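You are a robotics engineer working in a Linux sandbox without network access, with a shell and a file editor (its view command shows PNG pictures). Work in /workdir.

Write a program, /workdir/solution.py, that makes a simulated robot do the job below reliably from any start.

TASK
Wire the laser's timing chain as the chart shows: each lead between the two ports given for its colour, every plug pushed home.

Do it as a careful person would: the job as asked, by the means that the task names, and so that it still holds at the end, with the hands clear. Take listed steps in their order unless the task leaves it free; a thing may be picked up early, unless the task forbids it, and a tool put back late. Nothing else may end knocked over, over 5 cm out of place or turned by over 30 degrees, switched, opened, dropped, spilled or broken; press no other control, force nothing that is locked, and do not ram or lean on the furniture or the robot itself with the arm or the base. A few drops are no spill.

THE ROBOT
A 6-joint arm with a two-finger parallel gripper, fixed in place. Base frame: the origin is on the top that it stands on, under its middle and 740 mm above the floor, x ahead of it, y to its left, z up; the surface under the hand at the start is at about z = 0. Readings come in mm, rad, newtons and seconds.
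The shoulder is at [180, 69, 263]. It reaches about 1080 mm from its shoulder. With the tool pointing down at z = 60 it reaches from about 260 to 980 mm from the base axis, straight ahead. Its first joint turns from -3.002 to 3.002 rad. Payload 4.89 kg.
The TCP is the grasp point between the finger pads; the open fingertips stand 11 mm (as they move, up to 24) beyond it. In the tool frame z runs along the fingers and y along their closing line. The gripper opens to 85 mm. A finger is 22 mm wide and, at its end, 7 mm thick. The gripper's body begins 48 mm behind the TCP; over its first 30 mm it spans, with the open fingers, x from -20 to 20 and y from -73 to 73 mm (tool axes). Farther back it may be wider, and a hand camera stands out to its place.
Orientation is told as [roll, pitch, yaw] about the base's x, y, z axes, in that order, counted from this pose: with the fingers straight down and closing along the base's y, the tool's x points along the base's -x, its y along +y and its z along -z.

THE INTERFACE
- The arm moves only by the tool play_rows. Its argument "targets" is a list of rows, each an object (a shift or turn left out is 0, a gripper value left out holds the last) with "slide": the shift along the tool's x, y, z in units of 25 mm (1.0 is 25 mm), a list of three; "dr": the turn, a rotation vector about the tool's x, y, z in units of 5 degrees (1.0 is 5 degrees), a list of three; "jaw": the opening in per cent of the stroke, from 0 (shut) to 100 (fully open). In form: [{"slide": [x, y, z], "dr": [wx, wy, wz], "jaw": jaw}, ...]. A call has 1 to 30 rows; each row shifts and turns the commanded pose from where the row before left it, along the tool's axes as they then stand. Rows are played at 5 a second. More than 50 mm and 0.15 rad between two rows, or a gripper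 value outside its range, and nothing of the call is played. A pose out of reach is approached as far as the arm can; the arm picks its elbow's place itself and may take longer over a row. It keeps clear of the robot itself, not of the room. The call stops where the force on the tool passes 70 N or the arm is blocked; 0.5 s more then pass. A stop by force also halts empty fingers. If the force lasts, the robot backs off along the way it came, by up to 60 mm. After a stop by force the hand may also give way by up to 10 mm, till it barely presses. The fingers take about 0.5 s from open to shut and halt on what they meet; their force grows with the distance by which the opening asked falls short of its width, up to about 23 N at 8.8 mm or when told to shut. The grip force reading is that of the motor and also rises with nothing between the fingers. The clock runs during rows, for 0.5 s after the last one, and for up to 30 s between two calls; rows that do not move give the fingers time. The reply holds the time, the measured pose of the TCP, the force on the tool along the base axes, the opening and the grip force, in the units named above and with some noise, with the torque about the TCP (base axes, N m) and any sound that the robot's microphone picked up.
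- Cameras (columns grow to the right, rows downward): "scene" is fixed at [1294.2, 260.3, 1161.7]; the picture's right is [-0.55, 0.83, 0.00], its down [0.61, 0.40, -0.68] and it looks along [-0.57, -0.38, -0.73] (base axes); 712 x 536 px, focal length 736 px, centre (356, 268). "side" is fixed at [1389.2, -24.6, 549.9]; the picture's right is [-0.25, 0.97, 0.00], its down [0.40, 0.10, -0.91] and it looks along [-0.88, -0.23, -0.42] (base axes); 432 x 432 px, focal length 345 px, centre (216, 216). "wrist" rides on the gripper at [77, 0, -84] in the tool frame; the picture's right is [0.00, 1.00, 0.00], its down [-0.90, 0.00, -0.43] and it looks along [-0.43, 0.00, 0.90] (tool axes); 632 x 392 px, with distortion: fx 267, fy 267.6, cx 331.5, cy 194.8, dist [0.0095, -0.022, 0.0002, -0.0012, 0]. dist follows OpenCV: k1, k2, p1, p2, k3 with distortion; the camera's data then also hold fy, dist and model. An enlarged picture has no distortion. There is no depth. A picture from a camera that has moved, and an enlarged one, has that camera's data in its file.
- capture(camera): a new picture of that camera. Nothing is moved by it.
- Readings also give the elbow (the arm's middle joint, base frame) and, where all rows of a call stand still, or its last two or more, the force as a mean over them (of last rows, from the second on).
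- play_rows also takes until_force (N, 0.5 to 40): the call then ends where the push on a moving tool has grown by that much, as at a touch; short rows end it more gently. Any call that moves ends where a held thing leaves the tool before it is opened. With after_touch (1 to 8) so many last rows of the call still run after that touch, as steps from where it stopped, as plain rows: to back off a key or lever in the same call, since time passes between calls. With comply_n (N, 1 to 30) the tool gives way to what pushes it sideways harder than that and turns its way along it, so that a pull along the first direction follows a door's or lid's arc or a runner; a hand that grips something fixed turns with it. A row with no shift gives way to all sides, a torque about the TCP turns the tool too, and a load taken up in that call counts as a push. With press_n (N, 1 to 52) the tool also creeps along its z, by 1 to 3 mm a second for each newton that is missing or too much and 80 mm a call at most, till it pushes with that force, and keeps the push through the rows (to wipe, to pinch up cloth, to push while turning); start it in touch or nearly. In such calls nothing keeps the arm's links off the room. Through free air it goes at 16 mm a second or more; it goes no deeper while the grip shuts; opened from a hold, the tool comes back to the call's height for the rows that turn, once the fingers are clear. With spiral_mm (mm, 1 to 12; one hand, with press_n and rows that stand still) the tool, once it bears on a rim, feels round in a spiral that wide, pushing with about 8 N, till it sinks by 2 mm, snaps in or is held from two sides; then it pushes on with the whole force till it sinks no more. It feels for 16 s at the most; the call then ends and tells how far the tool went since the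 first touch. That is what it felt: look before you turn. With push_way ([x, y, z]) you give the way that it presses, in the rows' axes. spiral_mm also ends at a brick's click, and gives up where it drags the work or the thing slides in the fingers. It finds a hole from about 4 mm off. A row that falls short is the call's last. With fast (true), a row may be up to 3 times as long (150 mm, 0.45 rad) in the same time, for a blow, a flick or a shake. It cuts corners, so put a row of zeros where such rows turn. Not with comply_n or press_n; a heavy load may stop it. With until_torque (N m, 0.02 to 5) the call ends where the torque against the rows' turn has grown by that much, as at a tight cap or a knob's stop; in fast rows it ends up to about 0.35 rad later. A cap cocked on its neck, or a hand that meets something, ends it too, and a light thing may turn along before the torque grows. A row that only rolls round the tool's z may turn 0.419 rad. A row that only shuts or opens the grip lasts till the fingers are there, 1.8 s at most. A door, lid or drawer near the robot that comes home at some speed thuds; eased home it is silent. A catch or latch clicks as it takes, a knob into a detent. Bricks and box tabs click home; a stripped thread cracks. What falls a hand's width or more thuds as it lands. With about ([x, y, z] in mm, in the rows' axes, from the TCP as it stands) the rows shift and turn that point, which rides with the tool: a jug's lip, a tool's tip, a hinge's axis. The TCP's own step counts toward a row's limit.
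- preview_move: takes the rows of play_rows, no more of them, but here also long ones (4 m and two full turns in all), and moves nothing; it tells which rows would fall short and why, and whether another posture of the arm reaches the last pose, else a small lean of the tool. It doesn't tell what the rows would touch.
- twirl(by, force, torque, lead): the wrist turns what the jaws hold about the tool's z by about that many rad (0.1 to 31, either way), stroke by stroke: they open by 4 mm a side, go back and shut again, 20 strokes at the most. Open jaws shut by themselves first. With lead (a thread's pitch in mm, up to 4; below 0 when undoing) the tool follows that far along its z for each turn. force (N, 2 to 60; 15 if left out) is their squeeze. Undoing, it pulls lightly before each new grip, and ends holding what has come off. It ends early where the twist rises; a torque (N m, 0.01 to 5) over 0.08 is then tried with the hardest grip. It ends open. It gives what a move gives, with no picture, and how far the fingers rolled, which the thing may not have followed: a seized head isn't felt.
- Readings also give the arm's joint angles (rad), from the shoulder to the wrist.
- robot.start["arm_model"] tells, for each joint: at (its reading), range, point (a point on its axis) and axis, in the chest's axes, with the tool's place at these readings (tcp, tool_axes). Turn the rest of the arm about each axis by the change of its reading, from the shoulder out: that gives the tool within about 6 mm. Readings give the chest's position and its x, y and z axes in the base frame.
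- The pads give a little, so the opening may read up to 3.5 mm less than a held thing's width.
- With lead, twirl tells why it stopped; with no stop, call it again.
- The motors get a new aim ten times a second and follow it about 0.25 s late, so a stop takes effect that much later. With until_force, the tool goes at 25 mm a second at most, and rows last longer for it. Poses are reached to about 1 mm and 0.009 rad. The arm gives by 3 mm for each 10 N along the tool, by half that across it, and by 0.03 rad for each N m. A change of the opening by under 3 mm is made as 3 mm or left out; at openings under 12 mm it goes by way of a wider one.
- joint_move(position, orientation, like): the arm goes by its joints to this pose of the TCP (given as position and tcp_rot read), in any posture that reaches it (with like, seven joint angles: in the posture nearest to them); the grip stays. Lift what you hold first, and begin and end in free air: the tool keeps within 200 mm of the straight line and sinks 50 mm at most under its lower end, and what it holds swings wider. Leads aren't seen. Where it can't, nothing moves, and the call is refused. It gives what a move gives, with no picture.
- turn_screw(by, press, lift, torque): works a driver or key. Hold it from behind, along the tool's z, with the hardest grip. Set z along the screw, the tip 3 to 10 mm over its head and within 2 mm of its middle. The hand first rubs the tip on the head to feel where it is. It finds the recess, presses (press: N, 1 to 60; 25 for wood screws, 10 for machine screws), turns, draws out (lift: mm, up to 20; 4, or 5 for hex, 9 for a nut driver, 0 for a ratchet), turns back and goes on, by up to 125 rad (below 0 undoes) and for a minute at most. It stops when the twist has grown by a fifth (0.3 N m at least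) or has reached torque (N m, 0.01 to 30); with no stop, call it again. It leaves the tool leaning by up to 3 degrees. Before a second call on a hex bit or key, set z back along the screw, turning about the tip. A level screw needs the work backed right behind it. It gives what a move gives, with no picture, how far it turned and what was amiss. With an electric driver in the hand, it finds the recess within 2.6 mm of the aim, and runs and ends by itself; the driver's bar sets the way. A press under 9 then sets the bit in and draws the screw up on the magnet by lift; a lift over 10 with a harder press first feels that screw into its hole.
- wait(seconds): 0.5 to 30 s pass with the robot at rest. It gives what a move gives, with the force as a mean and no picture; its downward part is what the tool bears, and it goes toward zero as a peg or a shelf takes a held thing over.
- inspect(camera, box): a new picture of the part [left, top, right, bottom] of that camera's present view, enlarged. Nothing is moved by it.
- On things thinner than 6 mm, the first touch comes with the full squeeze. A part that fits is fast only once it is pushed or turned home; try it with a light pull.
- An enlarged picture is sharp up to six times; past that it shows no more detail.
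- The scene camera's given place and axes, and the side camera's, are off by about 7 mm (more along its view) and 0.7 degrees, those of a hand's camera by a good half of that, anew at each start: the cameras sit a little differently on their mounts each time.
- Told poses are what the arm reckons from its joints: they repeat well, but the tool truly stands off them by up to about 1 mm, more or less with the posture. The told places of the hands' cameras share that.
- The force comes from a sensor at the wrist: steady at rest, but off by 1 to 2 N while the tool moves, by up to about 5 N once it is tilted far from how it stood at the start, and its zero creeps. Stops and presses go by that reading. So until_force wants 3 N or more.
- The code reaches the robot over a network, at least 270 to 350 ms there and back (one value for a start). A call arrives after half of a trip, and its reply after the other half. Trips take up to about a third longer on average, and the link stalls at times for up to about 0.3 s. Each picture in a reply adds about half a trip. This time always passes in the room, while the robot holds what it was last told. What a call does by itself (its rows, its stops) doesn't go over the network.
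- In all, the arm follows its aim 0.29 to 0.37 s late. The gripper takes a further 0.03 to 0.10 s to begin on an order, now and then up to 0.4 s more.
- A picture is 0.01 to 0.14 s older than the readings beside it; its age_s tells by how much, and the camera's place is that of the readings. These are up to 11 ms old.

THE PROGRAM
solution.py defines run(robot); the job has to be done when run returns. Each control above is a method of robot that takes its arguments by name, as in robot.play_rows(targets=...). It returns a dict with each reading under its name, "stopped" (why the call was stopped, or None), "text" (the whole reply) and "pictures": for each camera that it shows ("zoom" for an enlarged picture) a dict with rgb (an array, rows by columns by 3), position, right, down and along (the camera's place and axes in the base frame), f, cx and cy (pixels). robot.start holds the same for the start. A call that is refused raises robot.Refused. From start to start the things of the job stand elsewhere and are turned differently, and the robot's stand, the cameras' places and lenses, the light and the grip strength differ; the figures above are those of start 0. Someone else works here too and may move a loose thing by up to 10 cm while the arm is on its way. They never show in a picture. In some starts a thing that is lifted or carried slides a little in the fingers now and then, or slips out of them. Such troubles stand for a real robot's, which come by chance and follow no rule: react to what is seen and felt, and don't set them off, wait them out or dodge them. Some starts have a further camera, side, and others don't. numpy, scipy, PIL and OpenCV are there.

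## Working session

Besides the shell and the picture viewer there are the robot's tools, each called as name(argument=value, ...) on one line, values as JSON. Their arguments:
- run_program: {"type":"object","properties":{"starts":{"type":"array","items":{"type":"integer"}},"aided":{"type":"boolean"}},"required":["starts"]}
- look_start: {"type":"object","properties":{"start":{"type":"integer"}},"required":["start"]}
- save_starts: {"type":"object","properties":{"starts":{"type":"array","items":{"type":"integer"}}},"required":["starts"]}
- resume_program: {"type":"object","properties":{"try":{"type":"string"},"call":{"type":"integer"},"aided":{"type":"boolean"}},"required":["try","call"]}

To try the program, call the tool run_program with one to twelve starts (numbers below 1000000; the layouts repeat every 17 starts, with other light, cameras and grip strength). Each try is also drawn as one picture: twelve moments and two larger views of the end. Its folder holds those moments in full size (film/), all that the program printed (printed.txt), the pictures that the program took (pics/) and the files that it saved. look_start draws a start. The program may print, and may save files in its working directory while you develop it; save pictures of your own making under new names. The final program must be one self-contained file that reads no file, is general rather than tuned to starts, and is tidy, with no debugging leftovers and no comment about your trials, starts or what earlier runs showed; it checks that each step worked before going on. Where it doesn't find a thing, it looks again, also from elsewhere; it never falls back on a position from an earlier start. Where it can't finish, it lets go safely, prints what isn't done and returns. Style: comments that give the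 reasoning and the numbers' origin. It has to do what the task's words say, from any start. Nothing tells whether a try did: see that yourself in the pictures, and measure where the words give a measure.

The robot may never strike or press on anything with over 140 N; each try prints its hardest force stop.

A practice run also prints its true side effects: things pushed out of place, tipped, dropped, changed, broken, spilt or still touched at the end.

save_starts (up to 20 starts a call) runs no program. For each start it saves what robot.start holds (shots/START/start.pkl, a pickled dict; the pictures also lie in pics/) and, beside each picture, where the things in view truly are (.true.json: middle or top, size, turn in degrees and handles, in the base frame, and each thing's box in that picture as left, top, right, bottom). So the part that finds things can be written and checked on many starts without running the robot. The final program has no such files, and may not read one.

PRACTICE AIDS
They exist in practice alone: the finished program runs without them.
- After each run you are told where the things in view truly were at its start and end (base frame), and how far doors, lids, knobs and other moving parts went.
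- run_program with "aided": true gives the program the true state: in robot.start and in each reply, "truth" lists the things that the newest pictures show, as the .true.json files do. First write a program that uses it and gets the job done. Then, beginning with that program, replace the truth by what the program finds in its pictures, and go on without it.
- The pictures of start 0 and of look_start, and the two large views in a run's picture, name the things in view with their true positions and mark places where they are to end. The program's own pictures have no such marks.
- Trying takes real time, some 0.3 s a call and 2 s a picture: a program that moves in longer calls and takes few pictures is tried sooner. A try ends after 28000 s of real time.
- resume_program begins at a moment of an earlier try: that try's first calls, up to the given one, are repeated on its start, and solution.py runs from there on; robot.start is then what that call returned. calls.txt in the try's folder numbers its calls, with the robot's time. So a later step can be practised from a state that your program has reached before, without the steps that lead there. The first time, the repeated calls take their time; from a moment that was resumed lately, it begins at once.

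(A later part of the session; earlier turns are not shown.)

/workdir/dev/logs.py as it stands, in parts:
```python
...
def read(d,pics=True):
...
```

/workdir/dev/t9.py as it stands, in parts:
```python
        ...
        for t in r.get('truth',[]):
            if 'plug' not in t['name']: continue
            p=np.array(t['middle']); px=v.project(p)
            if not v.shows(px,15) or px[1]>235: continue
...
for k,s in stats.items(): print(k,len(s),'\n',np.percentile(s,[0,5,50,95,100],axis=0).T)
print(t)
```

```bash
cd /workdir; sed -i "s/t\['middle'\]/t['centre']/; s/^print(t)//" dev/t9.py; cat >> dev/t9.py <<'E'
# blue: by hue
E
python3 - <<'E'
s=open('/workdir/dev/t9.py').read()
s=s.replace("            if 'plug' not in t['name']: continue\n            p=np.array(t['centre'])","            if t['name']=='blue lead':\n                c=[c for c in t['corners'] if c[2]>=5]\n                if not c: continue\n                t=dict(name='blue',centre=c[0])\n            elif 'plug' not in t['name']: continue\n            p=np.array(t['centre'])")
open('/workdir/dev/t9.py','w').write(s)
E
python3 dev/t9.py
```

```text
red plug 105 
 [[-0.23  0.75  2.01  3.74  4.18]
 [ 0.66  0.7   0.81  0.92  0.95]
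 [-0.64 -0.48 -0.28 -0.13 -0.07]]
orange plug 129 
 [[24.54 26.17 28.72 31.72 32.96]
 [ 0.55  0.66  0.9   1.12  1.2 ]
 [-0.67 -0.4  -0.1   0.01  0.06]]
yellow plug 77 
 [[51.01 52.46 55.68 59.23 61.19]
 [ 0.62  0.67  0.84  1.09  1.17]
 [-0.28 -0.14  0.08  0.26  0.32]]
blue 46 
 [[-143.18 -142.72 -141.47 -139.47 -138.79]
 [   0.57    0.61    0.74    0.83    0.88]
 [  -0.64   -0.58   -0.31   -0.1    -0.09]]
green plug 84 
 [[  1.95 130.84 135.1  140.33 143.7 ]
 [  0.44   0.46   0.52   0.6    0.69]
 [ -0.62  -0.54  -0.25  -0.12  -0.04]]
white plug 98 
 [[0.01 0.01 0.04 0.07 0.09]
 [0.07 0.28 0.49 0.69 0.73]
 [0.08 0.16 0.53 0.84 0.9 ]]
```

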